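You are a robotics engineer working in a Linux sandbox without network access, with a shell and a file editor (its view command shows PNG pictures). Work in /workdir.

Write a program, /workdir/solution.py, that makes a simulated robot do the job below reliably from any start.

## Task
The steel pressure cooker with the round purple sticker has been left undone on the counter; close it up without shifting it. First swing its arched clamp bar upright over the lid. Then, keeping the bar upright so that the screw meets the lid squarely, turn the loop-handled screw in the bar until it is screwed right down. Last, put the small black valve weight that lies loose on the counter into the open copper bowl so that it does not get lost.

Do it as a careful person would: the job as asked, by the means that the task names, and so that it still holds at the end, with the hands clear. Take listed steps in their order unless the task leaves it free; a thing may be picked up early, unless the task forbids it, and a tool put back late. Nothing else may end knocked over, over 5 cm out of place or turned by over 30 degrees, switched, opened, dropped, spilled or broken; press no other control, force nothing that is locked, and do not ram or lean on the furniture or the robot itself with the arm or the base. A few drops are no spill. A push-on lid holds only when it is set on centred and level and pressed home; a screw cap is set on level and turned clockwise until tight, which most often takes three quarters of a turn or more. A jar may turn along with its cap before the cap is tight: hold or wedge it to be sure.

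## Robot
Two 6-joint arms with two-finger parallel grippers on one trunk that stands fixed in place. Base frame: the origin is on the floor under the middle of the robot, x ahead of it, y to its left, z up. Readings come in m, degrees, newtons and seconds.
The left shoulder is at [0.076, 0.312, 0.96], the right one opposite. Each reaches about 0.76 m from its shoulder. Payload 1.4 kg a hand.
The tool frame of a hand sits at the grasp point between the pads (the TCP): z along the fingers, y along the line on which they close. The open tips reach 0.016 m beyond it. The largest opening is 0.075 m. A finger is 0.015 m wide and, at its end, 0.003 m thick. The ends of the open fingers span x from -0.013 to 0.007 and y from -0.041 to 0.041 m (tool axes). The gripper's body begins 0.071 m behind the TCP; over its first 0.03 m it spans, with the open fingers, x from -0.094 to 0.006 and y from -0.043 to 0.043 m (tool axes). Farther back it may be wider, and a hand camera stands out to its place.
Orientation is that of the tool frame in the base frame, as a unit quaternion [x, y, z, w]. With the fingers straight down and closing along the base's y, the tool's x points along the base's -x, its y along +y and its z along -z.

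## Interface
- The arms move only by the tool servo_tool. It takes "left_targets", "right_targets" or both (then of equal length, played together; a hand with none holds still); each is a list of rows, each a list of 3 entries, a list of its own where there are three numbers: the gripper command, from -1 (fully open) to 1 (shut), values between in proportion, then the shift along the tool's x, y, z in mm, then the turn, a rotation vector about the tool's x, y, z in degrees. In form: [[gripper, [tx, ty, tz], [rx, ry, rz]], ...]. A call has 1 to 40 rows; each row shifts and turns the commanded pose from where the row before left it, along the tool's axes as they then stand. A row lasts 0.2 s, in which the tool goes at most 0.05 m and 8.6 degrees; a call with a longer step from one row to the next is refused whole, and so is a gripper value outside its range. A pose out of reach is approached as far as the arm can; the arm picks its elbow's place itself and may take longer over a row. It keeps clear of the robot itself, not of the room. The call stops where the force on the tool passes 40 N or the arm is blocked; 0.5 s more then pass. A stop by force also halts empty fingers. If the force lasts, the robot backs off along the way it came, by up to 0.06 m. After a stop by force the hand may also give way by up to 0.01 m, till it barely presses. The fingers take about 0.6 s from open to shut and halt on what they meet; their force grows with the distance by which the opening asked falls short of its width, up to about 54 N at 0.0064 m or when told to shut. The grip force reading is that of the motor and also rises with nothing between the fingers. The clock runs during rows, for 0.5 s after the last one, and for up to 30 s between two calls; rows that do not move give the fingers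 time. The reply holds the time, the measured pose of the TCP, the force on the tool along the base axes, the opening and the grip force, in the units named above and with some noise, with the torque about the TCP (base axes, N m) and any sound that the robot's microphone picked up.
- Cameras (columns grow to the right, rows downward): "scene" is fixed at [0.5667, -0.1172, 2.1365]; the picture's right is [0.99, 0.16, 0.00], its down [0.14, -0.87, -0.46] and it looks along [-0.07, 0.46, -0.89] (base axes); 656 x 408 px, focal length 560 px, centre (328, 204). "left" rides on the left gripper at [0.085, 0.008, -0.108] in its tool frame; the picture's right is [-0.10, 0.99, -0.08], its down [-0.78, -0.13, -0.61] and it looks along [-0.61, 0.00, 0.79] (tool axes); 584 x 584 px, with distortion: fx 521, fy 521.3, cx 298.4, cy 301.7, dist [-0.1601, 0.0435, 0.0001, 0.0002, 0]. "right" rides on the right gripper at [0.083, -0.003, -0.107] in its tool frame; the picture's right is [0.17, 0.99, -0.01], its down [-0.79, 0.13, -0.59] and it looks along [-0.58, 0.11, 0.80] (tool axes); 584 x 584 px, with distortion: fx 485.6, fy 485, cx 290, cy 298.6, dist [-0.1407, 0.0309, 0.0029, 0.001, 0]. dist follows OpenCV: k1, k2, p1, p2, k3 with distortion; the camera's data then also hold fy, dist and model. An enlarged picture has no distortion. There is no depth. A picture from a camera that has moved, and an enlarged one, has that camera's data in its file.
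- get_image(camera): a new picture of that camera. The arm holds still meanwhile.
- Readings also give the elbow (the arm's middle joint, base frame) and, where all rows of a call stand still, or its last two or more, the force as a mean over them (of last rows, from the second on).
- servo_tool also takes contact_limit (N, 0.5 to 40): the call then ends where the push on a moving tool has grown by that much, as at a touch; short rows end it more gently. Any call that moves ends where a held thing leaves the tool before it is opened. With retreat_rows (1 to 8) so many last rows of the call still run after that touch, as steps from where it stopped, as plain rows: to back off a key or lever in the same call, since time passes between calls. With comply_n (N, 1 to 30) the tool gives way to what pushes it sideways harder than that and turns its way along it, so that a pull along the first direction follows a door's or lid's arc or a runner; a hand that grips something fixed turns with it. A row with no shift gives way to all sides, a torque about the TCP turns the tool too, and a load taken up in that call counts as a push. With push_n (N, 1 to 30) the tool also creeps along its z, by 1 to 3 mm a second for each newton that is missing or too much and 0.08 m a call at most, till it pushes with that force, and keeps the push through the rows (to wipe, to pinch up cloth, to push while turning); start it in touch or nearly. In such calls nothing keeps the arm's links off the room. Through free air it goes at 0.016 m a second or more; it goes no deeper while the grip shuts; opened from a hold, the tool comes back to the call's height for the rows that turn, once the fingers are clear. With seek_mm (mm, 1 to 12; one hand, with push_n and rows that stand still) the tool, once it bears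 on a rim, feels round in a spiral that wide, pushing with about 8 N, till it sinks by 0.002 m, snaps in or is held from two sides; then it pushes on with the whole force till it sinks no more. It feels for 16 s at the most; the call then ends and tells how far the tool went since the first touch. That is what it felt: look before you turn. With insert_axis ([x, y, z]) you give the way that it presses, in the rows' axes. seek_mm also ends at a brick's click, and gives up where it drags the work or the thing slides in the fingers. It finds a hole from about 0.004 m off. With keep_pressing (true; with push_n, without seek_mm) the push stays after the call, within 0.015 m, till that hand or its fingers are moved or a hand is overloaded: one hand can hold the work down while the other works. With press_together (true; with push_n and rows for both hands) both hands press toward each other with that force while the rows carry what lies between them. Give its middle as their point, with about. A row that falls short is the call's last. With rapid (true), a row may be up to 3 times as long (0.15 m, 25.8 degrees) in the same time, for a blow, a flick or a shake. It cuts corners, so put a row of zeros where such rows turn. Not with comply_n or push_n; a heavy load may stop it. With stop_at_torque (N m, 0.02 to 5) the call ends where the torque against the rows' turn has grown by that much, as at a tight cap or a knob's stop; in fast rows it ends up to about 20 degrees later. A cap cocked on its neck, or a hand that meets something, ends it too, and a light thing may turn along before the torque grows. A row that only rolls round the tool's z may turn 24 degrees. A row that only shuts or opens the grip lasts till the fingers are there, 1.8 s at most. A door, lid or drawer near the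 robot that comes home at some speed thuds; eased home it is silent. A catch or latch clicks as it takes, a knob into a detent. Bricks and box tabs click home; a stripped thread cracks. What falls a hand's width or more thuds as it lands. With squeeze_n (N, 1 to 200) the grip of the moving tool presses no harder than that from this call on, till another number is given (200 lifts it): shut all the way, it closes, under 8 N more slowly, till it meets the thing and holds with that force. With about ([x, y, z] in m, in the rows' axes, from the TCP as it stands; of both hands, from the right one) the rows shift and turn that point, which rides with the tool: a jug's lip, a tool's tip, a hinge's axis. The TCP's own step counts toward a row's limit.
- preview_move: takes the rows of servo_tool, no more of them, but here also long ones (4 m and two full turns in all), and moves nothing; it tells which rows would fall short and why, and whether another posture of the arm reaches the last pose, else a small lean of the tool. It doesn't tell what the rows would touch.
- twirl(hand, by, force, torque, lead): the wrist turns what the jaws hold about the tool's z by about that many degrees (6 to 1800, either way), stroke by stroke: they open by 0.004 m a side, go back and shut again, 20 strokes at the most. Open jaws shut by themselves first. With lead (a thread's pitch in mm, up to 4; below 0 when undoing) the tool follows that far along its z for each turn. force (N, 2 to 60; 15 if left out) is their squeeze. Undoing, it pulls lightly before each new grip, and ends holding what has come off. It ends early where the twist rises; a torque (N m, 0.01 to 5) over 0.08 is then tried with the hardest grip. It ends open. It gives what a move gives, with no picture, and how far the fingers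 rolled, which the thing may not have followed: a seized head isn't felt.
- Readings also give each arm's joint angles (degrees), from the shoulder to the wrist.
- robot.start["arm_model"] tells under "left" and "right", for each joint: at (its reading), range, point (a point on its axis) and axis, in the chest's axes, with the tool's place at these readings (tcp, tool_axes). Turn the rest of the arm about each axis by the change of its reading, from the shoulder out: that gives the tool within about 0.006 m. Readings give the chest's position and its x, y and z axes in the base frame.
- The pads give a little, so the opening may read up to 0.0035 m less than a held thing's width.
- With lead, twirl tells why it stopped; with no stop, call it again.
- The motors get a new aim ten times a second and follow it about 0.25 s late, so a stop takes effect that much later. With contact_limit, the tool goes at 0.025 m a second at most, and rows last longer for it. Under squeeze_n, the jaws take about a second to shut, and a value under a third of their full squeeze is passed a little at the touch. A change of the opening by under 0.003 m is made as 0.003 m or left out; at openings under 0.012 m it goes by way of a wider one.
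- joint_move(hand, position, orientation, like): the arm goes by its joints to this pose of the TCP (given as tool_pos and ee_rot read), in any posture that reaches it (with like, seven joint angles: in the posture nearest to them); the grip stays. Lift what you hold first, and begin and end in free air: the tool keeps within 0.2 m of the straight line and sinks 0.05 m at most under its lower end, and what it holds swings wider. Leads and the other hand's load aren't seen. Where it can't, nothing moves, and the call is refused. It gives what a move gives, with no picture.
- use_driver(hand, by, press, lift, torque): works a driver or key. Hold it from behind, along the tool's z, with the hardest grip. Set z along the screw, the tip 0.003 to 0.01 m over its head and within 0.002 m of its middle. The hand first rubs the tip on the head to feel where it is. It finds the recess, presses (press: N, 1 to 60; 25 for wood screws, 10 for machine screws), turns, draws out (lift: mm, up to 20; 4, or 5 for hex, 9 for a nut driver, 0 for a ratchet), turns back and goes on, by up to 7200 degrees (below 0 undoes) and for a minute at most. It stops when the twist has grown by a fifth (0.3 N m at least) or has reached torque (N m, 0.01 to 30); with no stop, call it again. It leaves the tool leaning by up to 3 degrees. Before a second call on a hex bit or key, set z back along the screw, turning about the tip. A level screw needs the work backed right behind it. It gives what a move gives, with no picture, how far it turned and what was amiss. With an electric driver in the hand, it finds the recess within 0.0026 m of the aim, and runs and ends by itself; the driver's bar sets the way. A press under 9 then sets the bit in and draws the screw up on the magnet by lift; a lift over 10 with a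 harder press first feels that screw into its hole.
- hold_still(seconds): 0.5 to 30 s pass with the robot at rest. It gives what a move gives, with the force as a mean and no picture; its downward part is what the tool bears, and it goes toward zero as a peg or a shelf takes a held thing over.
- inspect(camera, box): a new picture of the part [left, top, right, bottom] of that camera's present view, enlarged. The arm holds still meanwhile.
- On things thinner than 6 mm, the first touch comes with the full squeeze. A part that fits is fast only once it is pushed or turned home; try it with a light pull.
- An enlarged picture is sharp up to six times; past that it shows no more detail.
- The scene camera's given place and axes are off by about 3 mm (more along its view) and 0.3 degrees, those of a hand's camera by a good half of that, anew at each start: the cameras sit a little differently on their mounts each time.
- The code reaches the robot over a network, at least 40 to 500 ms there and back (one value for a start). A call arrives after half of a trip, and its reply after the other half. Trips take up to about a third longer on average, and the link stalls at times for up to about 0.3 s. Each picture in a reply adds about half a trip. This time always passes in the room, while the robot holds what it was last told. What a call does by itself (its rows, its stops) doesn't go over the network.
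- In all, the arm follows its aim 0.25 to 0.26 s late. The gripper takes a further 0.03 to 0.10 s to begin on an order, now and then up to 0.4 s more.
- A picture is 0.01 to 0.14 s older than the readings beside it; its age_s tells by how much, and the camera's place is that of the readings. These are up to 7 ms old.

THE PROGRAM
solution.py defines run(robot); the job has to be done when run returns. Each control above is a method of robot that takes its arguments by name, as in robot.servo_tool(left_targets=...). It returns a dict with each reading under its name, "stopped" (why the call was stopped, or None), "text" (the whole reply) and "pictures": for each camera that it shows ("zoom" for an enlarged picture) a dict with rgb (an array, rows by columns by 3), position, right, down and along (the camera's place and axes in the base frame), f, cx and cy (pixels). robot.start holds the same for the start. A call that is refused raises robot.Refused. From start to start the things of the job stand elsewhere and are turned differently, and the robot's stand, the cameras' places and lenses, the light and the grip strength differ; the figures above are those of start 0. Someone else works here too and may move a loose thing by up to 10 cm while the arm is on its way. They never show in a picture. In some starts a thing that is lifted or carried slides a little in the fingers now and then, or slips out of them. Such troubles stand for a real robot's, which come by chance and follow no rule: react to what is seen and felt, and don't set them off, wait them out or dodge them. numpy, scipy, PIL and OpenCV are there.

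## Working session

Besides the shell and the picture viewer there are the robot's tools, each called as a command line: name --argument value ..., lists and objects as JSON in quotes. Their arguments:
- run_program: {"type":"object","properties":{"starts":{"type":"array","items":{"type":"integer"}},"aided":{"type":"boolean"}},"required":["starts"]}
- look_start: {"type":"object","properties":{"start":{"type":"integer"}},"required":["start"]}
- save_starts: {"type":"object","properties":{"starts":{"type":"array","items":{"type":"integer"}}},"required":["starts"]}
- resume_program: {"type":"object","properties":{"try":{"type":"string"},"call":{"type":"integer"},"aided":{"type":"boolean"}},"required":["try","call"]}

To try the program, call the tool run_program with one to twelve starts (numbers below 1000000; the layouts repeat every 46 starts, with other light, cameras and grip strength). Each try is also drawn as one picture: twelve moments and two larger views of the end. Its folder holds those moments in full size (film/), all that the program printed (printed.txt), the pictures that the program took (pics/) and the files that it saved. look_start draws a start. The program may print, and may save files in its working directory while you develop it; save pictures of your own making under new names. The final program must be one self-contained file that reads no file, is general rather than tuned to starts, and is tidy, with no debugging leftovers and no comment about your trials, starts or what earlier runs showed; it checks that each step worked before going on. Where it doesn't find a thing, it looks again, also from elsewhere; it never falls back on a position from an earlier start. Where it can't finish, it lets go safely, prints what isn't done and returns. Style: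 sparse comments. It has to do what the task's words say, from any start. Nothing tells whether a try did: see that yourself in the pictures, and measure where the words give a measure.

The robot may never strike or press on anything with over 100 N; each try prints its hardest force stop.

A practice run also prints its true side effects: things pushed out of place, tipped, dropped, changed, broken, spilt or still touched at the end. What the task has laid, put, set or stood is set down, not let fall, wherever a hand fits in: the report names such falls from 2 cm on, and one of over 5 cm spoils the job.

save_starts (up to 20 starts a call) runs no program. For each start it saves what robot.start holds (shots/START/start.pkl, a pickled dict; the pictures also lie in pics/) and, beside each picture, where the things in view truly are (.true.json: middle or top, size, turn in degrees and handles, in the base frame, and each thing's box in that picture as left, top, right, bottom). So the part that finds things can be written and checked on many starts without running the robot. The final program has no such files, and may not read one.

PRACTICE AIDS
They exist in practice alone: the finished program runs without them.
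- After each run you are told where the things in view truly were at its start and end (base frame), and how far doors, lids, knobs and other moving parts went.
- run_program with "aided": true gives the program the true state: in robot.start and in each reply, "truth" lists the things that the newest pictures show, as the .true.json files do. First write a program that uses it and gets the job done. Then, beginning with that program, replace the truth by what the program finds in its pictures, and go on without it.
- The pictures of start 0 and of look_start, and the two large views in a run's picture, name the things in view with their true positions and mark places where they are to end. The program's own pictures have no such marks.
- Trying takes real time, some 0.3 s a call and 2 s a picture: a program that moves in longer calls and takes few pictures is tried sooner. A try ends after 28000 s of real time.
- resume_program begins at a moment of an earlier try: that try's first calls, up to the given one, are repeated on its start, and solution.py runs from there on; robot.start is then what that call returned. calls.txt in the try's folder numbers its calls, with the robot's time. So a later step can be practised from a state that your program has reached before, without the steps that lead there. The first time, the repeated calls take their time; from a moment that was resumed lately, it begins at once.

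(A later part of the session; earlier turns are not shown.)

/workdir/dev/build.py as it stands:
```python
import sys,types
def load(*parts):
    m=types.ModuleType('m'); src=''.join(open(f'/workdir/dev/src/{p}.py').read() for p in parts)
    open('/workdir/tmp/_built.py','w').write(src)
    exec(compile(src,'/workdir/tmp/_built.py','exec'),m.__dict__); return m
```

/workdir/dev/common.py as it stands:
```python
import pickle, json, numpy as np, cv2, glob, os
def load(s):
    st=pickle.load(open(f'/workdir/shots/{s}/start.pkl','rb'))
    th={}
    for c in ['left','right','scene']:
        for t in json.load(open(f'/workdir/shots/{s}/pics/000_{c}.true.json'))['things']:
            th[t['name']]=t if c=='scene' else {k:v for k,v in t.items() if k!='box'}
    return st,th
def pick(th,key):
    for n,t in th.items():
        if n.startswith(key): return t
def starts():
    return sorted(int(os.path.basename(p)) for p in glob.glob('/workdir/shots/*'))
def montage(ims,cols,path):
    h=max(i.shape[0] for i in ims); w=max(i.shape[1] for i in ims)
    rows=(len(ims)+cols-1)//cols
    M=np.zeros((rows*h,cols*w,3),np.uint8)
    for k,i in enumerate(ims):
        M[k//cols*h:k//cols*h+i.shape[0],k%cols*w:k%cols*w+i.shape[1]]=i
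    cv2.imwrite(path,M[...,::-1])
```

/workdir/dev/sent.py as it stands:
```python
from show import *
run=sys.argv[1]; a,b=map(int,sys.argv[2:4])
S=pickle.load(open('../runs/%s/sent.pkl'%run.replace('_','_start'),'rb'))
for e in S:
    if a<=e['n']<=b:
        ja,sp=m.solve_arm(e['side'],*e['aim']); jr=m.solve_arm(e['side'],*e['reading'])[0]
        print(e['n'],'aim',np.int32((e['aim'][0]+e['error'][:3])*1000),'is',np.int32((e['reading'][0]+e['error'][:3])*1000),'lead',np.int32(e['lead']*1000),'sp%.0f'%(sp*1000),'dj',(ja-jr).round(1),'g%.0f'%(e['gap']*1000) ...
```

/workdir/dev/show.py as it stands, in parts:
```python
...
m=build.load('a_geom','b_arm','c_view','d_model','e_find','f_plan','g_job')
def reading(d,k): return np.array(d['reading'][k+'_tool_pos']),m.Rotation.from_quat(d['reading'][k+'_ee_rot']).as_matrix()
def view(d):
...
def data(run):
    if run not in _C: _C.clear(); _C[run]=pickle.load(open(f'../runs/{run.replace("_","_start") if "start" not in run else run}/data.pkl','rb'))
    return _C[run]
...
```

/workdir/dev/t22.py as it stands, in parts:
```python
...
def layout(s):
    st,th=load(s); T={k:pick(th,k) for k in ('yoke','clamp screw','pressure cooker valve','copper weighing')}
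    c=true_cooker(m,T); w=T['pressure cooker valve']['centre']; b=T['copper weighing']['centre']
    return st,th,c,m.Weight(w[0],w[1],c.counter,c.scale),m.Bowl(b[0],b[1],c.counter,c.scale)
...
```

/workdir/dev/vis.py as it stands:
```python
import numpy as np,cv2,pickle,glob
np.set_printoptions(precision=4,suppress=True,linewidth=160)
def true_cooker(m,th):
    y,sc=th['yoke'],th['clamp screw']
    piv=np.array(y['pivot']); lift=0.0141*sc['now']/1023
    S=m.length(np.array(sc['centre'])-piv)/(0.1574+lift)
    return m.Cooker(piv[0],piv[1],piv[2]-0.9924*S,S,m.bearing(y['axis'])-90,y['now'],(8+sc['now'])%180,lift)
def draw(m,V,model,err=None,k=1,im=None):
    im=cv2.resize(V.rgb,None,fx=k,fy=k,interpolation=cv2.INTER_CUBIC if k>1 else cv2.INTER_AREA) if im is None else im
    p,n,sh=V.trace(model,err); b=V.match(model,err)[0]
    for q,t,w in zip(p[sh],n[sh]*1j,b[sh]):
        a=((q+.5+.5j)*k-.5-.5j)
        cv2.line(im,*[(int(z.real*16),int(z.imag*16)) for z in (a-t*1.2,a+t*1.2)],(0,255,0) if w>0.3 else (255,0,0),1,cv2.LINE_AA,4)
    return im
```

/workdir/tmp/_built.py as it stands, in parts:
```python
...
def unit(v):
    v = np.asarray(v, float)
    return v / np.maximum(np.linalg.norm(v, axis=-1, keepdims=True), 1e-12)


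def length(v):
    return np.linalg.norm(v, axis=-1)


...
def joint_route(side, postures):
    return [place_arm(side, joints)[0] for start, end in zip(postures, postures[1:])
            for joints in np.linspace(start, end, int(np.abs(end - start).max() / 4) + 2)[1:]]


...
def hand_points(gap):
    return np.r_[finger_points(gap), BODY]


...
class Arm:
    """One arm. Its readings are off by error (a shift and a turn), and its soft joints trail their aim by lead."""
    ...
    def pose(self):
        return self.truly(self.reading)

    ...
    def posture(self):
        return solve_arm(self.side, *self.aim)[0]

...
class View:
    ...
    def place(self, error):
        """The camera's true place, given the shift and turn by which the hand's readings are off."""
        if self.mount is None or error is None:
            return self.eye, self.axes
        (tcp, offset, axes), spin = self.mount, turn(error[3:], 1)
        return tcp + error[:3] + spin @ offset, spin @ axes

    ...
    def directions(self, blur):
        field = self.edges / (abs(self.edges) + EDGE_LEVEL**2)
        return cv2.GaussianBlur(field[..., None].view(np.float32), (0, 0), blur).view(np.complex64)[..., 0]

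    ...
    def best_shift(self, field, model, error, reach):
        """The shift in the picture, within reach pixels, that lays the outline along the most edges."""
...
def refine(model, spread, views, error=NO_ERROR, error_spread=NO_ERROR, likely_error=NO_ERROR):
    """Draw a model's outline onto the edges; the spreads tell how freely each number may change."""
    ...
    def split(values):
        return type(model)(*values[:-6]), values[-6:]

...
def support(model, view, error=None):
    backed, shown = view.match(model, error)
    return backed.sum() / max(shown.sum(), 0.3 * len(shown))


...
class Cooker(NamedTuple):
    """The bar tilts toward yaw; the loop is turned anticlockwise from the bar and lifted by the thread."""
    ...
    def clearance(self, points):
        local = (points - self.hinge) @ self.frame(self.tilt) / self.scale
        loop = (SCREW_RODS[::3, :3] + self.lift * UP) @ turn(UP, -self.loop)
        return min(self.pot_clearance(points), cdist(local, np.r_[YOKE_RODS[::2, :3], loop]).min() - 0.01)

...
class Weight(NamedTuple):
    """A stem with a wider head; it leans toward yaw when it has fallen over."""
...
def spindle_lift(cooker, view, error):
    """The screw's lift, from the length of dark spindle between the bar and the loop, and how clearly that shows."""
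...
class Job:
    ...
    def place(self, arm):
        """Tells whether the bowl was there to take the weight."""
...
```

View /workdir/tmp/a.png

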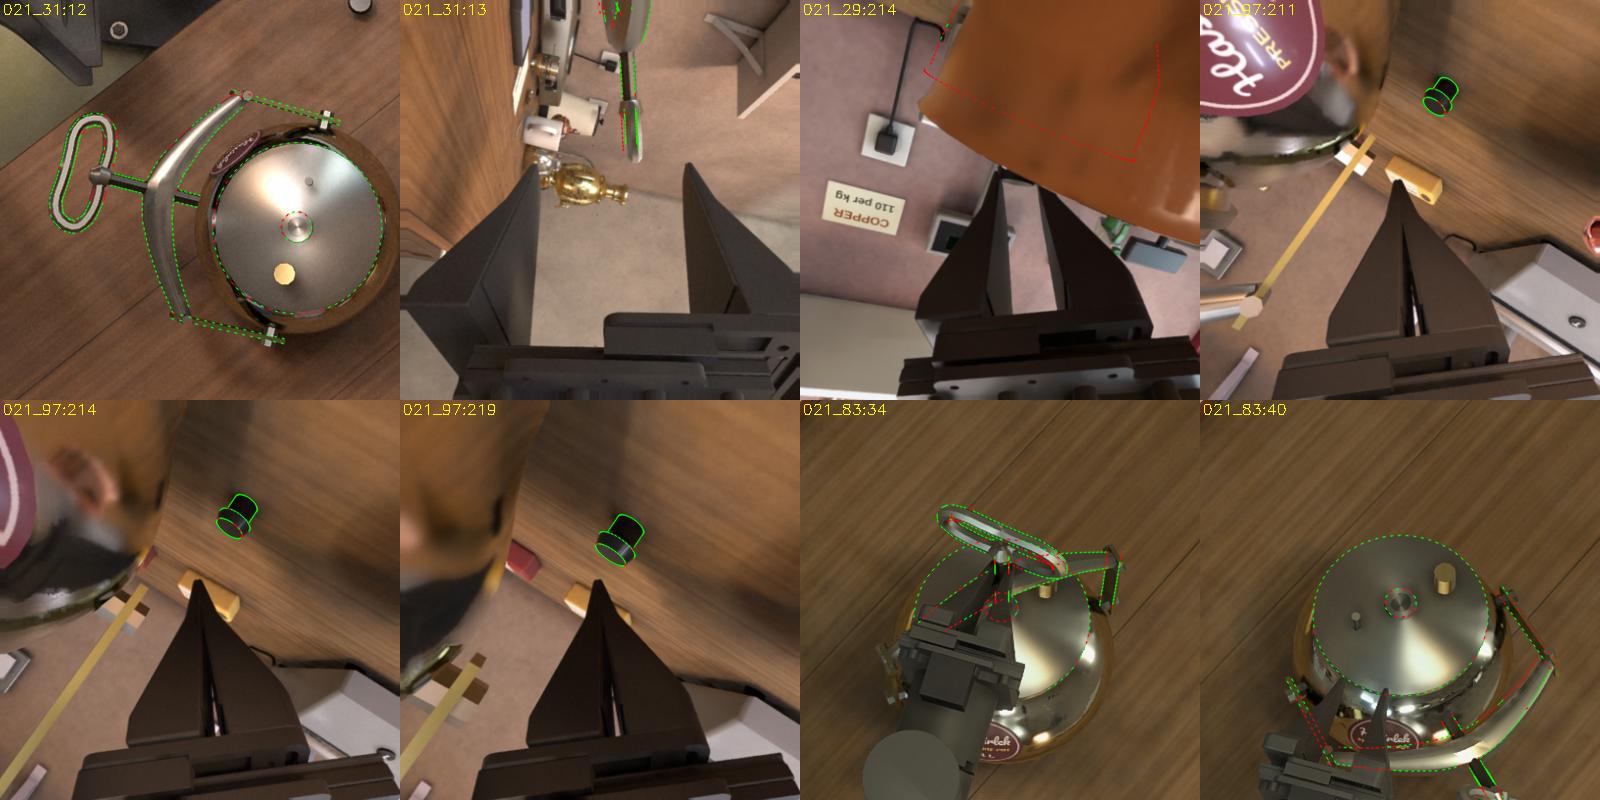

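View /workdir/tmp/b.png

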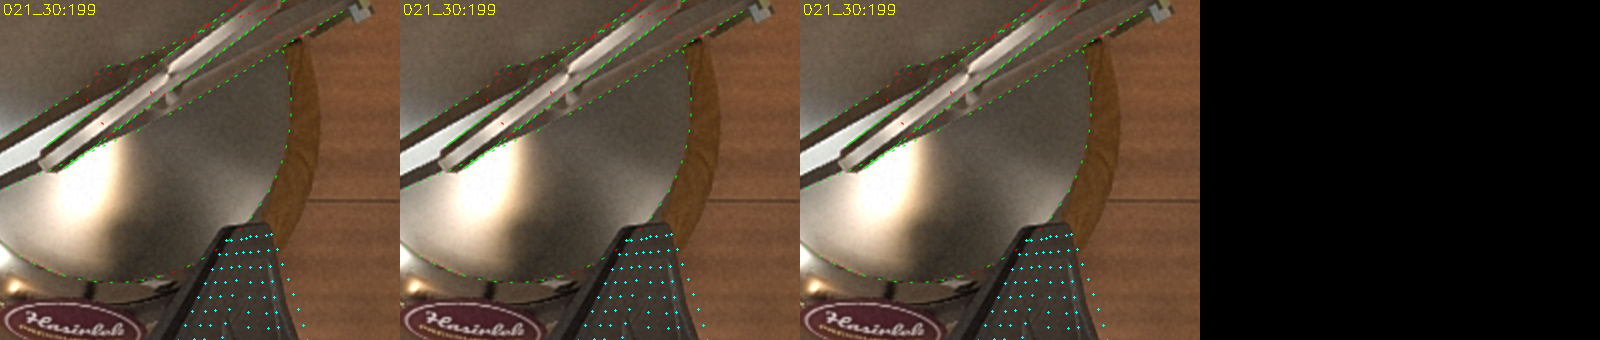

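```bash
cd /workdir/dev; cat > t52.py <<'E'
from show import *
import types
from t22 import layout
for d in data('021_97'):
    if 208<d['n']<234: print(d['n'],d['truth']['pressure cooker valve']['centre'],end=';')
print()
for s in range(46):
    st,th,c,w,b=layout(s); txt=''
    for k in m.SIDES:
        a=m.Arm(types.SimpleNamespace(start=st),k); J=types.SimpleNamespace(cooker=c,bowl=None)
        route=[a.pose]+m.joint_route(k,np.array([a.posture,a.posture-[0,20,0,0,0,0],[a.posture[0],*m.FOLDED]]))
        cl=[c.clearance(p+m.hand_points(.075)@R.T) for p,R in route]; bl=[m.length(p+m.hand_points(.075)@R.T-b.middle).min()-.06 for p,R in route]
        if min(cl)<.06 or min(bl)<.04: txt+=' %s %s %s clear %.0f min %.0f bowl %.0f'%(k,np.round(a.pose[0],2),np.round(a.posture),cl[0]*1000,min(cl)*1000,min(bl)*1000)
    if txt: print(s,txt)
E
python3 t52.py; cat > t53.py <<'E'
from show import *
from multiprocessing import Pool
def work(run):
    D=data(run); out=[]
    for i,d in enumerate(D):
        if 'after' in d and d['name'] in m.SIDES and D[i-1]['name']=='zoom':
            c=m.Cooker(*d['after']); true=d['truth']['clamp screw']['now']
            out.append((d['n'],true,*m.spindle_lift(c,view(d),d['result']),c.loop,c.unscrewed,'stroke' in d['tag']))
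    return run,out
if __name__=='__main__':
    runs=[p.split('/')[2] for p in sorted(glob.glob('../runs/0*/data.pkl')) if p.split('/')[2]>'017']
    R=dict(Pool(2).map(work,runs,1)); pickle.dump(R,open('../tmp/t53.pkl','wb'))
    for run,o in R.items():
        e=[(r[2]*360/m.THREAD_PITCH-r[1],r[3],r[0]) for r in o]
        if sum(abs(x)>90 and c>.1 for x,c,n in e)>1: print(run,' '.join(('%d:%+d/%d'%(n,x,100*c) if abs(x)>90 else '%d'%(100*c)) for x,c,n in e))
E
OMP_NUM_THREADS=1 python3 t53.py
```

```text
211 [0.675, -0.04, 0.831];214 [0.675, -0.04, 0.831];219 [0.675, -0.04, 0.831];230 [0.658, -0.057, 0.831];231 [0.658, -0.057, 0.831];232 [0.658, -0.057, 0.831];233 [0.658, -0.057, 0.831];
1  left [0.31 0.3  0.88] [ -0.   8. 118.  54.  90.  -0.] clear 55 min 55 bowl 371
3  right [ 0.4  -0.3   0.88] [ 0. 27. 93. 60. 90. -0.] clear 35 min 35 bowl 449
20  left [0.31 0.3  1.03] [-0.  5. 88. 87. 90. -0.] clear 19 min 19 bowl 292
28  left [0.3  0.25 0.89] [ 11.   7. 119.  53.  90.  11.] clear 69 min 46 bowl 387
31  right [ 0.4  -0.3   0.88] [ 0. 27. 94. 58. 90. -0.] clear -2 min -9 bowl 398
017_start45 13:+312/2 50 50 50 71:+94/50 50 93:+91/50 50 50 50 50 46 50 39 50 43 9 6 0 39
018_start13 12:+428/0 50 51:-121/50 62:-91/43 50 84:-114/16 50 107:-114/32 50 50 50 152:+93/50 50 174:-126/41 184:-910/8 195:-1079/0 198:-1063/0 201:-1055/0 204:-474/34 209:-1054/0
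018_start51 12:-645/1 50 50 50 50 50 50 50 119:-138/44 122:-103/45 125:-103/50 130:-132/36
019_start13 12:+399/0 49 50 61:+285/10 50 85:+432/42 50 50 50 36 50 158:+358/50 50 0 185:-144/23 188:+303/18 191:+337/1 194:+337/0 197:-155/0 200:+687/2 203:+604/20 206:+663/25 16 50 25 17 26 28 44
019_start24 12:-1168/44 49:+127/33 53:+330/50 64:-418/6 76:+234/50 19 48 11 50 12 50 20 50 21 50 19 9 11 50
020_start50 13:-645/33 49:+97/48 53:+97/50 64:+105/50 75:-764/5 50 11 50 24 50 11 50 22 50 19 9 9 12 17 50
020_start61 12:-94/50 50 50 50 50 50 92:+90/48 50 50 50 50 47 161:-95/50 41 50 50 50 50 50
021_start30 0 46:+435/35 42 50 27 50 98:+464/43 50 120:+99/20 50 142:+477/50 50 164:+455/50 50 183:+425/50 186:+462/49 50 50 50 50
021_start83 50 50 84:+96/50 50 50 50 122:+116/50 50 50 50 50 50 50 50 50 50 50 50 50
```

```bash
cd /workdir/dev; python3 sent.py 021_97 209 227 | cut -c1-150; cat > t54.py <<'E'
from show import *
for d in data('021_97'):
    if d['n'] in (211,214,219):
        H=view(d); w=m.Weight(*d['model'][1]); e0=d['result']; ray=m.unit(w.middle-H.place(e0)[0]); S=[]; field=H.directions(1.5)
        for k in range(-24,25,4):
            e=e0-np.r_[ray*k/1000,0,0,0]; sh=H.best_shift(field,w,e,6)[1]; e[:3]-=H.axes@[sh.real,sh.imag,0]*m.length(w.middle-H.eye)/H.focal
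            e=m.refine(w,np.zeros(6),[H],e,np.r_[[.001]*3,.2,.2,.2],e)[1]; S.append(round(100*m.support(w,H,e)))
        print(d['n'],S,d['cam'].get('age_s'),reading(d,'left')[0],d['cam']['position'])
E
python3 t54.py
```

```text
209 aim [ 241  174 1176] is [ 242  173 1175] lead [0 0 0] sp171 dj [-0.3  0.1 -0.6  0.7 -0.2 -0.2] g0
210 aim [629 -24 916] is [625 -23 919] lead [0 0 0] sp26 dj [-0.1  1.2 -1.6  0.2 -0.1  0.4] g0
212 aim [651 -37 893] is [650 -38 900] lead [0 0 0] sp9 dj [-0.1  1.2 -1.4  0.7  0.1  0.1] g0
213 aim [652 -36 888] is [651 -37 893] lead [ 0  1 -5] sp10 dj [-0.1  0.9 -0.7 -0.1 -0.1  0.1] g0
215 aim [662 -43 868] is [662 -46 874] lead [ 1  0 -5] sp1 dj [-0.2  0.6  0.  -0.2 -0.1  0.3] g0
216 aim [662 -43 868] is [662 -46 874] lead [ 0  2 -5] sp1 dj [-0.3  0.6  0.  -0.3 -0.1  0.2] g0
217 aim [663 -42 867] is [662 -44 873] lead [ 0  2 -6] sp1 dj [-0.2  0.6  0.  -0.3 -0.1  0.2] g0
218 aim [663 -43 867] is [662 -44 874] lead [ 0  2 -6] sp1 dj [-0.2  0.6  0.  -0.3 -0.1  0.2] g0
220 aim [671 -47 838] is [680 -43 849] lead [ 0  1 -6] sp1 dj [ 0.6  0.9 -0.9  2.1 -0.   0.2] g0
221 aim [667 -53 835] is [675 -51 846] lead [-6 -3 -9] sp2 dj [ 0.5 -0.   1.1  0.9  0.2  0.2] g0
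222 aim [656 -47 835] is [663 -43 836] lead [ -7  -2 -10] sp15 dj [ 0.6 -0.6  0.6  1.2 -0.  -0. ] g0
223 aim [646 -42 845] is [648 -38 836] lead [-7 -4 -2] sp25 dj [ 0.4 -1.2  0.7  0.1 -0.1  0. ] g0
224 aim [639 -36 855] is [639 -33 844] lead [-3 -3  6] sp33 dj [ 0.2 -1.1  0.5 -0.5 -0.2 -0.1] g0
225 aim [632 -29 859] is [631 -27 849] lead [ 0 -3 10] sp42 dj [ 0.1 -1.1  0.4 -0.4 -0.1 -0.3] g0
226 aim [623 -22 861] is [621 -22 851] lead [ 0 -1 10] sp53 dj [-0.1 -1.1  0.4 -0.4 -0.1 -0.3] g0
227 aim [624 -20 901] is [621 -20 886] lead [ 1  0 10] sp46 dj [-0.1 -1.  -0.9  0.8 -0.1 -0.4] g0
211 [35, 41, 52, 64, 74, 80, 81, 78, 73, 68, 60, 52, 45] 0.016 [ 0.6395 -0.0178  0.9057] [ 0.5031 -0.0116  0.9319]
214 [33, 35, 41, 56, 70, 79, 81, 75, 65, 55, 46, 37, 31] 0.015 [ 0.662  -0.0275  0.8813] [ 0.5258 -0.0219  0.9074]
219 [30, 31, 37, 44, 59, 74, 82, 79, 64, 49, 36, 28, 23] 0.023 [ 0.6725 -0.0372  0.8623] [ 0.5358 -0.0311  0.8872]
```

```bash
cd /workdir/dev; wc -l src/*; cat src/g_job.py
```

```text
   91 src/a_geom.py
  195 src/b_arm.py
  239 src/c_view.py
  201 src/d_model.py
  159 src/e_find.py
  173 src/f_plan.py
  396 src/g_job.py
   83 src/z_spy.py
 1537 total
# ---------------------------------------------------------------- the job

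UPRIGHT = 11
SHUT, NEARLY_SHUT = 3, 13
ATTEMPTS = 7
LOOKOUTS = [(aside, -15, 65, 83, 90, roll) for aside, roll in ((-15, -90), (15, 90), (-25, 90), (25, -90))]


def came_to_stop(looks):
    """Whether the loop stays at its seat under a further push, or the pot begins to go along with it."""
    near = [cooker for cooker in looks if cooker.unscrewed < NEARLY_SHUT]
    if len(near) < 2 or near[-1] is not looks[-1]:
        return False
    if sum(cooker.unscrewed < SHUT for cooker in near) >= 2:
        return True
    return near[-2].loop - near[-1].loop < 2 and (length(near[-1].hinge - near[0].hinge) > 0.002
                                                  or near[0].yaw - near[-1].yaw > 2)


class Job:
    def __init__(self, robot):
        self.robot = robot
        self.arms = {side: Arm(robot, side) for side in SIDES}
        self.latest = {}
        self.cooker = self.bowl = self.busy = None
        self.evidence, self.lifted = Counter(), False

    # ---- looking

    def view_of(self, camera, picture):
        view = View.of(picture)
        for arm in self.arms.values():
            parts = hand_parts(arm.pose, arm.gap)
            if camera == arm.side:
                view.ride_on(arm.reading[0], arm.error)
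            for part in {arm.side: parts[:3], "scene": parts[2:]}.get(camera, []):
                view.hide(part)
        return view

    def look(self, camera):
        picture = self.robot.get_image(camera=camera)["pictures"][camera]
        view = self.view_of(camera, picture)
        self.latest[camera] = picture, view
        return view

    def zoom(self, camera, middle, radius):
        box = box_around(*self.latest[camera], middle, radius)
        return self.view_of(camera, self.robot.inspect(camera=camera, box=box)["pictures"]["zoom"])

    def align(self, arm, model, least=0.3, nearer=()):
        """Learn the hand's error from its view of a known thing. Gives that view, or None if the thing isn't there."""
        view = self.look(arm.side)
        error = hand_error(model, view, arm.error, arm.doubt * ERROR_SPREAD, nearer)
        if support(model, view, error) < least:
            return None
        arm.error, arm.doubt = error, 0.4
        return view

    def search(self, spot, name):
        """Look with the fixed camera, then again with the arms elsewhere, and through the hands' cameras."""
        self.withdraw()
        found = spot("scene")
        for lookout, arm in product(LOOKOUTS, self.arms.values()):
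            found = found or self.look_out(arm, lookout, spot)
        if not found:
            raise Failed(f"the {name} is not in sight")
        return found

    def look_out(self, arm, lookout, spot):
        toward = -SIDES[arm.side] * bearing(self.cooker.hinge - arm_root(arm.side)) if self.cooker else 0
        arm.jaws(MAX_GAP)
        arm.take([min(toward + lookout[0], 60), *lookout[1:]])
        found = spot("scene")
        if self.cooker and not found:
            self.align(arm, self.cooker)
            found = spot(arm.side)
        arm.take([0, *FOLDED])
        return found

    def spot_cooker(self, camera):
        if camera != "scene":
            return None
        known = [self.cooker] if self.cooker else []
        for guess in known + cooker_guesses(self.look(camera))[:3]:
            view = self.zoom(camera, guess.point(0.06, guess.tilt), 0.16)
            cooker = measured(guess, view)
            if support(cooker, view) > 0.45:
                return cooker.facing(known[0].yaw if known else 180)
        return None

    def spot_bowl(self, camera):
        for guess in bowl_guesses(self.look(camera), self.cooker)[:3]:
            view = self.zoom(camera, guess.middle, 0.12)
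            bowl = best_fit([guess], BOWL_SPREAD, view, 10)
            if bowl_likeness(bowl, view) > 0.35:
                return bowl
        return None

    def spot_weight(self, camera):
        for guess in weight_guesses(self.look(camera), self.cooker)[:4]:
            view = self.zoom(camera, guess.middle, 0.09 if camera == "scene" else 0.18)
            weight = best_fit(weight_poses(guess), WEIGHT_SPREAD, view, 14, 20)
            if is_weight(weight, view):
                return weight
        return None

    def weight_in_bowl(self):
        level = Weight(*self.bowl[:4])
        top = self.zoom("scene", self.bowl.middle, 0.12).from_above(level.middle, (0.08, 0.08), 0.0015)
        return any(black > 0.18 and length(spot.middle - level.middle) < 0.045 for black, spot in black_spots(top, level))

    def watch(self, arm=None):
        """Bring the cooker's state up to date, and with it the error of the hand that is near it."""
        cooker = self.cooker
        view = self.zoom("scene", cooker.point(0.08, cooker.tilt), 0.145)
        hidden_by_hand = view.trace(cooker)[2].mean() < 0.25
        if not hidden_by_hand:
            cooker = posed(cooker, view)
            if support(cooker, view) < 0.2:
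                raise Failed("the cooker is not where it was")
        if arm:
            close = self.align(arm, self.seated(cooker), 0.25)
            if close is None:
                raise Failed("the hand's camera does not see the screw")
            self.count_turns(cooker, *spindle_lift(cooker, close, arm.error))
            cooker, arm.error = seen_twice(self.seated(cooker), view, close, arm.error, arm.doubt * ERROR_SPREAD)
            if arm.gap < 2 * PUSH_GAP:
                arm.error = arm.error + np.r_[fingertip_shift(Fingertips(arm.pose, arm.gap), view), 0, 0, 0]
        self.cooker = self.seated(cooker)

    def seated(self, cooker):
        return cooker.seated_at(max(cooker.seats, key=lambda seat: self.evidence[seat]))

    def count_turns(self, cooker, lift, clarity):
        """The screw's lift tells the half turns that are left; each look adds to the evidence for them."""
        for seat in cooker.seats:
            fit = np.exp(-((cooker.seated_at(seat).lift - lift) / 0.0015)**2)
            self.evidence[seat] += clarity * (fit - self.evidence[seat]) * 0.7

    # ---- moving

    def room(self, arm, pose):
        hand = pose[0] + hand_points(arm.gap)[::3] @ pose[1].T
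        return min(self.cooker.clearance(hand), self.cooker.clearance(arm_points(arm.side, pose)) - 0.035,
                   self.bowl.headroom(hand, 0) if self.bowl else hand[:, 2].min() - self.cooker.counter)

    def travel(self, arm, pose, room=0.06):
        """Go by the joints, along the shortest of a few routes that leaves about this much room."""
        if self.busy is not arm:
            self.withdraw()
        ends = arm.aim, arm.as_read(pose)
        first, last, *over = (solve_arm(arm.side, *nearest_pose(arm.side, *raised(end, height)))[0]
                              for height in (0, 0.09) for end in ends)
        folded = [np.r_[joints[0], FOLDED] for joints in (first, last)]
        routes = [[arm.truly(p) for p in joint_route(arm.side, [first, *out, *middle, *back, last])]
                  for out, middle, back in product(([], over[:1]), ([], folded[:1], folded), ([], over[1:]))]
        self.busy, arm.lead, arm.doubt = arm, np.zeros(3), 1.0
        arm.follow(min(routes, key=lambda route: sum(1 + shortfall(self.room(arm, p), room, room / 5)**2 for p in route)))

    def withdraw(self):
        arm = self.busy
        if arm:
            self.travel(arm, arm.truly(place_arm(arm.side, [arm.posture[0], *FOLDED])[0]))
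            self.busy = None
            arm.anchor()

    def raise_arms(self):
        for arm in self.arms.values():
            arm.take(arm.posture - [0, 20, 0, 0, 0, 0], [arm.posture[0], *FOLDED])
            arm.anchor()

    def best_arm(self, plan):
        (cost, *result), arm = min(((plan(arm), arm) for arm in self.arms.values()), key=lambda pair: pair[0][0])
        if cost > COST_LIMIT:
            raise Failed("neither arm can safely get at the work")
        return arm, *result

    # ---- the bar

    def swing_bar(self):
        planned = self.cooker
        arm, opening, pose_at = self.best_arm(lambda arm: plan_swing(arm, planned))
        arm.jaws(opening)
        self.travel(arm, backed_off(pose_at(planned, planned.tilt), STAND_OFF))
        self.watch(arm)
        home = self.cooker
        if length(home.middle - planned.middle) > 0.015:
            raise Failed("the cooker has been moved")
        try:
            for distance in (STAND_OFF, 0.055, 0.028, 0):
                arm.settle(backed_off(pose_at(home, home.tilt), distance))
                if 0 < distance < STAND_OFF and not self.align(arm, home, 0.22):
                    raise Failed("the screw is not where it was")
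            arm.jaws(0, squeeze=5)
            self.lift_bar(arm, home, pose_at)
        finally:
            arm.jaws(opening)
            arm.track([backed_off(arm.pose, distance) for distance in (0.01, 0.03, 0.06, 0.09)], 0.01)
        self.cooker = self.cooker._replace(loop=home.loop)
        self.watch()

    def lift_bar(self, arm, home, pose_at):
        """Follow the bar's arc; wherever the pot begins to slide, the hand gives way by as much."""
        aimed, give = home.tilt, np.zeros(3)
        self.watch()
        for goal in (56, 40, 22, 8, 2, 0, -1):
            seen = self.cooker
            if arm.gap < 0.004:
                raise Failed("the screw is not between the fingers")
            if seen.tilt > 15:
                give += np.clip(home.point(0.13, seen.tilt) - seen.middle, -0.007, 0.007)
            if seen.tilt > max(goal, 1.5):
                tilts = np.linspace(aimed, max(aimed - seen.tilt, -10) + goal, 5)[1:]
                poses = [raised(pose_at(home, tilt), -SINK * (1 - tilt / home.tilt)) for tilt in tilts]
                arm.follow([(pos + give, axes) for pos, axes in poses], 0.006)
                aimed, self.cooker = tilts[-1], seen._replace(tilt=goal, loop=home.loop)
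                self.watch()

    # ---- the screw

    def check_upright(self):
        if self.cooker.tilt > UPRIGHT:
            raise Failed("the bar does not stay upright")

    def turn_screw(self):
        self.check_upright()
        arm, axes = self.best_arm(lambda arm: plan_push(arm, self.cooker))
        arm.jaws(PUSH_GAP)
        self.travel(arm, raised(push_pose(self.cooker, axes, (-0.09, -0.04)), -0.025))
        self.watch(arm)
        axes, tight = plan_push(arm, self.cooker)[1], False
        for _ in range(12):
            arm.settle(push_pose(self.cooker, axes, (-0.065, -0.025)), 0.015)
            self.watch(arm)
            self.check_upright()
            if tight and self.cooker.unscrewed < NEARLY_SHUT:
                return
            tight = self.stroke(arm, axes)
        raise Failed("the screw does not go down")

    def stroke(self, arm, axes):
        """Push one end of the loop round by up to half a turn, by sight. Tells whether the screw came to its stop."""
        radius, path = PUSH_RADIUS * self.cooker.scale, self.cooker

        def move(points, step=0.006):
            arm.track([push_pose(path, axes, point) for point in points], step)

        loop_end = (bearing(axes @ WEDGE[:, 2]) + 90 - path.yaw - path.loop + 58) % 180 - 58
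        tip = loop_end - np.interp(loop_end, [-20, 30, 70], [38, 45, 32])
        entry = stroke_point(tip, radius)
        move([(-0.065, entry[1]), (-0.05, entry[1]), entry], 0.012)
        looks = []
        try:
            while not came_to_stop(looks):
                shut_at = loop_end + path.loop - self.cooker.seat
                last = shut_at + 25 if shut_at < STROKE_END + 30 else STROKE_END
                if not looks:
                    step = max(min(shut_at - 30, loop_end + 70) - tip, 1)
                elif shut_at < last:
                    step = np.clip(0.7 * min(self.cooker.unscrewed, shut_at - tip - 10), 4, 60)
                else:
                    step = 180
                goal = min(tip + step, last)
                move([stroke_point(a, radius) for a in np.linspace(tip, goal, int(abs(goal - tip) / 20) + 2)[1:]])
                self.cooker, tip = self.cooker._replace(loop=path.loop - max(goal - loop_end, 0)), goal
                if tip == last:
                    return False
                self.watch(arm)
                self.check_upright()
                looks.append(self.cooker)
                if tip - loop_end > path.loop - self.cooker.loop + 45:
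                    return False
            return True
        finally:
            arm.lead = np.zeros(3)
            clear = stroke_point(min(tip, STROKE_END) - 25, radius + 0.003)
            move([clear, (-0.065, clear[1])], 0.01)

    def close_cooker(self):
        cooker = self.search(self.spot_cooker, "cooker")
        self.evidence = Counter({min(cooker.seats, key=lambda seat: abs(seat - cooker.seat)): 0.02})
        self.cooker = self.seated(cooker)
        self.bowl = self.spot_bowl("scene")
        if self.cooker.tilt > UPRIGHT:
            self.swing_bar()
        self.turn_screw()

    # ---- the weight

    def close_in(self, arm, weight, poses):
        """Go through these poses, with a look at the weight before each step."""
        self.travel(arm, poses[0])
        for pose in poses[1:]:
            if not self.align(arm, weight, 0.35, (-0.024, -0.016, -0.008, 0.008, 0.016, 0.024)):
                arm.follow(poses[:1])
                raise Failed("the weight is not where it was")
            arm.settle(pose)

    def pull(self, arm, weight, poses):
        start, end = poses
        arm.jaws(0, squeeze=25)
        self.close_in(arm, weight, [raised(hover(start), 0.025), raised(hover(start, 0.5), 0.025),
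                                    raised(start, 0.03), start])
        arm.track(between(start, end, 0.015, 8), 0.005)
        arm.follow([raised(end, 0.04)], 0.008)

    def pick(self, arm, weight, pose):
        arm.jaws(PICK_GAP)
        self.close_in(arm, weight, [hover(pose, part) for part in (1.1, 0.65, 0.3, 0)])
        arm.jaws(0, squeeze=25)
        if arm.holding:
            self.lifted = True
            arm.follow([raised(hover(pose, 0.3), 0.025)], 0.01)
        if not arm.holding:
            raise Failed("the weight is not between the fingers")

    def place(self, arm):
        """Tells whether the bowl was there to take the weight."""
        pose = plan_release(arm, self.bowl, self.cooker)[1]
        self.travel(arm, raised(backed_off(pose, 0.03), self.bowl.middle[2] + 0.045 - pose[0][2]), 0.04)
        if not self.align(arm, self.bowl):
            return False
        pose = plan_release(arm, self.bowl, self.cooker)[1]
        above = self.bowl.middle[2] + 0.03 - pose[0][2]
        for part in (1, 0.6):
            arm.track([raised(pose, part * above)])
            if not self.align(arm, self.bowl):
                arm.follow([raised(pose, above + 0.02)])
                return False
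        arm.settle(raised(pose, -0.004), 0.005)
        arm.jaws(RELEASE_GAP)
        arm.track([raised(pose, 0.01), raised(pose, above)], 0.008)
        return True

    def carry(self, arm, weight, pose):
        try:
            self.pick(arm, weight, pose)
            for _ in range(3):
                if self.place(arm):
                    return
                self.travel(arm, hover(pose), 0.04)
                self.bowl = self.spot_bowl("scene") or self.bowl
            raise Failed("the bowl is not where it was")
        finally:
            if arm.holding:
                self.travel(arm, hover(pose), 0.04)
                arm.settle(pose)
                arm.jaws(PICK_GAP)
                arm.follow([hover(pose)])

    def plan_fetch(self, arm, weight):
        release_cost, release = plan_release(arm, self.bowl, self.cooker)
        pick_cost, pose = plan_pick(arm, weight, self.bowl, self.cooker, release)
        pull_cost, poses = plan_pull(arm, weight, self.bowl, self.cooker)
        if pull_cost < pick_cost:
            return release_cost + pull_cost, self.pull, poses
        return release_cost + pick_cost, self.carry, pose

    def stow_weight(self):
        for _ in range(4):
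            self.bowl = self.search(self.spot_bowl, "bowl")
            if self.lifted and self.weight_in_bowl():
                return
            weight = self.search(self.spot_weight, "weight")
            arm, fetch, plan = self.best_arm(lambda arm: self.plan_fetch(arm, weight))
            fetch(arm, weight, plan)
        raise Failed("the weight does not show in the bowl")

    def recheck_cooker(self):
        self.withdraw()
        self.watch()
        if self.cooker.tilt > UPRIGHT or self.cooker.unscrewed > 2 * NEARLY_SHUT:
            self.close_cooker()

    def persist(self, step):
        for _ in range(ATTEMPTS):
            try:
                step()
                return True
            except (Failed, self.robot.Refused) as trouble:
                print("Trouble:", trouble)
        return False


def run(robot):
    job = Job(robot)
    job.persist(job.raise_arms)
    if not job.persist(job.close_cooker):
        print("Not done: the cooker is not closed, and the valve weight is not in the bowl.")
    elif not job.persist(job.stow_weight):
        print("Not done: the cooker is closed, but the valve weight is not in the bowl.")
    elif not job.persist(job.recheck_cooker):
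        print("Not done: the valve weight is in the bowl, but the cooker no longer shows as closed.")
    else:
        print("Done: the cooker is closed and the valve weight is in the bowl.")
    job.persist(job.withdraw)
```

```bash
cd /workdir/dev; cat src/f_plan.py; cat ed.py; cat mk.sh
```

```text
# ---------------------------------------------------------------- planning

STAND_OFF, SINK = 0.085, 0.005
PUSH_GAP = 0.006
PUSH_RADIUS = 0.029
STROKE_END = 140
WEDGE = turn(Y, 15)


def swing_pose(cooker, height, tilt, way, slant):
    """The fingers hold the screw at this height, coming from the given way, slant degrees off its axis."""
    axes = cooker.frame(tilt) @ attitude(way, 90 - slant)
    return cooker.point(height, tilt) - 0.007 * axes[:, 2], axes


def approach(pose):
    return [pose, backed_off(pose, STAND_OFF)]


def swing_options(side, cooker, usable):
    """Holds on the boss (in the loop's plane) and on the spindle (across it), cheapest first."""
    straight = bearing(cooker.hinge - arm_root(side)) - cooker.yaw
    options = []
    for on_boss in (True, False):
        height = BOSS_HEIGHT + cooker.lift - (0 if on_boss else 0.021)
        ways = cooker.loop + np.array([0, 180]) + (90 if on_boss else 0)
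        slants = range(-30, 91, 10) if on_boss else range(60, 101, 10)
        starts = [s for s in product(ways, range(-36, 37, 12), slants)
                  if usable(approach(swing_pose(cooker, height, cooker.tilt, s[0] + s[1], s[2])))]
        ends = [e for e in product(range(-45, 46, 5), range(60, 111, 3))
                if usable([swing_pose(cooker, height, 0, straight + e[0], e[1])])]
        for (way, skew, slant), (yaw, last_slant) in product(starts, ends):
            twist, slip = wrap(straight + yaw - way - skew), last_slant - slant
            cost = abs(twist) + 0.5 * abs(slip) + 0.02 * yaw**2
            if on_boss and skew + twist < 30:
                cost += 0.1 * skew**2
            elif not on_boss and abs(skew + twist) < 40:
                cost += 0.02 * (skew**2 + (skew + twist)**2 + (slant - 90)**2)
            else:
                continue
            options.append((cost, height, way + skew, twist, slant, slip))
    return sorted(options)


def plan_swing(arm, cooker):
    """The cost of the best hold, the opening that it needs, and the hand's pose for each tilt of the bar."""
    for spare, margin, room, penalty in ((0.018, 10, 0.022, 0), (0.01, 7, 0.014, 20), (0.003, 4, 0.007, 50),
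                                         (-0.015, 2, 0.007, 100)):
        def usable(poses):
            bodies = (pos + BODY @ axes.T for pos, axes in poses)
            return arm.reaches(poses, spare, margin) and all(
                min(cooker.pot_clearance(body), body[:, 2].min() - cooker.counter) > room for body in bodies)

        for cost, height, way, twist, slant, slip in swing_options(arm.side, cooker, usable)[:600]:
            def pose_at(seen, tilt):
                done = 1 - tilt / cooker.tilt
                return swing_pose(seen, height, tilt, way + done * twist, slant + done * slip)

            if usable([pose_at(cooker, tilt) for tilt in np.linspace(0, cooker.tilt, 12)]):
                return cost + penalty, 0.07 if height > BOSS_HEIGHT + cooker.lift - 0.01 else 0.028, pose_at
    return np.inf, None, None


def stroke_point(angle, radius):
    """The fingertip's place (ahead, left) on its clockwise way round the screw; 0 degrees is nearest the robot."""
    if angle < -20:
        return np.array([np.interp(angle, [-60, -20], [-0.015, -0.94 * radius]),
                         radius * (1.3 * np.radians(angle + 20) - 0.34)])
    return radius * heading(180 - angle)[:2]


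def push_pose(cooker, axes, point):
    ahead = turn(UP, bearing(axes @ WEDGE[:, 2]))
    return cooker.point(LOOP_HEIGHT + cooker.lift) + ahead[:, :2] @ point - axes @ TIP, axes


def plan_push(arm, cooker):
    """Tool axes whose pushes on the loop press the bar against its stop, with their cost."""
    points = [stroke_point(angle, PUSH_RADIUS * cooker.scale) for angle in (STROKE_END, 90, -70)]
    upright = cooker._replace(tilt=0)

    def axes_for(skew, pitch, roll):
        return attitude(cooker.yaw + 180 - skew, pitch, roll) @ WEDGE.T

    def cost(skew, pitch, roll):
        poses = [push_pose(cooker, axes_for(skew, pitch, roll), point) for point in points]
        room = min(upright.clearance(pos - cooker.lift * UP + BODY @ axes.T) for pos, axes in poses)
        return (max(arm.strain(pose) for pose in poses) + shortfall(room, 0.02, 0.005)
                + ((skew - 38) / 15)**2 + ((pitch - 8) / 12)**2 + ((roll + 60) / 20)**2)

    value, best = cheapest(cost, range(-30, 51, 20), (-12, 0, 12), (-60, -80))
    return value, axes_for(*best)


HOLD = np.array([0, 0, 0.008])
PICK_GAP, RELEASE_GAP = 0.044, 0.032
COST_LIMIT = 300


def crowding(cooker, side, pose, gap):
    room = min(cooker.clearance(pose[0] + hand_points(gap)[::2] @ pose[1].T),
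               cooker.clearance(arm_points(side, pose)) - 0.035)
    return shortfall(room, 0.028, 0.004) + shortfall(room, 0.008, 0.0005)


def plan_release(arm, bowl, cooker):
    """The pose that holds the weight lowest in the bowl, with its cost."""
    points = np.r_[hand_points(RELEASE_GAP) - HOLD, BALL * 0.009]
    straight = bearing(bowl.middle - arm_root(arm.side))

    def pose_for(yaw, pitch, roll, offset):
        axes, spot = attitude(straight + yaw, pitch, roll), bowl.middle + offset * bowl.scale * heading(straight)
        return spot - bowl.headroom(spot + points @ axes.T, 0.002) * UP - axes @ HOLD, axes

    def cost(yaw, pitch, roll, offset):
        pos, axes = pose = pose_for(yaw, pitch, roll, offset)
        fall = (pos + axes @ HOLD)[2] - bowl.floor - 0.013
        return (arm.strain(pose) + crowding(cooker, arm.side, pose, RELEASE_GAP) + (fall / 0.006)**2
                + (offset / 0.024)**6 + (roll / 10)**2 + (yaw / 40)**2 + ((pitch - 60) / 40)**2)

    value, best = cheapest(cost, (0, -25, 25), range(10, 71, 6), (0, -35, 35), (-0.025, 0))
    return value, pose_for(*best)


def low_pose(axes, spot, point, gap, bowl):
    """The pose that brings a point of the hand as near down to the spot as there is room, and the height left."""
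    room = min(bowl.headroom(spot + (finger_points(gap) - point) @ axes.T, 0),
               bowl.headroom(spot + (BODY - point) @ axes.T, 0.007), 0)
    return (spot - room * UP - axes @ point, axes), -room


def hover(pose, part=1.0):
    return raised(backed_off(pose, 0.065 * part), 0.008 * part)


def plan_pick(arm, weight, bowl, cooker, release):
    """The pose that pinches the weight, as level and as like the pose of release as may be, with its cost."""
    spot = 0.6 * weight.middle + 0.4 * weight.head
    straight = bearing(spot - arm_root(arm.side))

    def pose_for(yaw, pitch, roll):
        return low_pose(attitude(straight + yaw, pitch, roll), spot, HOLD, 0.036, bowl)

    def cost(yaw, pitch, roll):
        pose, high = pose_for(yaw, pitch, roll)
        slope = abs(pose[1][2, 1])
        return (max(arm.strain(p) + crowding(cooker, arm.side, p, PICK_GAP) for p in (pose, hover(pose)))
                + (high / 0.002)**2 + (high / 0.005)**8 + (slope / 0.25)**2 + (slope / 0.45)**10 + (yaw / 40)**2
                + length(pose[1][2] - release[1][2])**2)

    value, best = cheapest(cost, (0, -15, 15, -40, 40), range(30, 91, 10), range(-45, 46, 15))
    return value, pose_for(*best)[0]


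def plan_pull(arm, weight, bowl, cooker):
    """Where the shut fingers hook over a weight that is too far off to pinch, and where they draw it to."""
    away = (weight.middle - arm_root(arm.side))[:2]
    reaches = 0.02, 0.02 - np.clip(length(away) - 0.64, 0.04, 0.1)

    def poses_for(yaw, pitch, roll):
        axes, ahead = attitude(bearing(away) + yaw, pitch, roll), heading(bearing(away) + yaw)
        return zip(*(low_pose(axes, weight.middle + reach * ahead, TIP, 0, bowl) for reach in reaches))

    def cost(yaw, pitch, roll):
        poses, highs = poses_for(yaw, pitch, roll)
        return (max(arm.strain(p) + crowding(cooker, arm.side, p, 0) for p in (*poses, raised(poses[0], 0.03)))
                + (max(highs) / 0.0015)**2 + (max(highs) / 0.004)**8
                + ((pitch - 30) / 10)**2 + ((abs(roll) - 90) / 25)**2 + (yaw / 20)**2 + 12)

    value, best = cheapest(cost, (0, -20, 20), range(16, 41, 6), (-90, -50, 50, 90))
    return value, next(poses_for(*best))


def sub(f,a,b):
    s=open(f'src/{f}.py').read(); assert s.count(a)==1,(f,a,s.count(a)); open(f'src/{f}.py','w').write(s.replace(a,b))
def cut(f,a,b,new):
    s=open(f'src/{f}.py').read(); i=s.index(a); j=s.index(b,i) if b else len(s); open(f'src/{f}.py','w').write(s[:i]+new+s[j:])
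#!/bin/bash
# mk.sh final | mk.sh "swing=1,squeeze=3"
cd /workdir/dev; cat src/{a_geom,b_arm,c_view,d_model,e_find,f_plan,g_job}.py > ../solution.py
[ "$1" = final ] || { echo "OPT=dict($1)"; cat src/z_spy.py; } >> ../solution.py
python3 -m py_compile ../solution.py && wc -l ../solution.py
```

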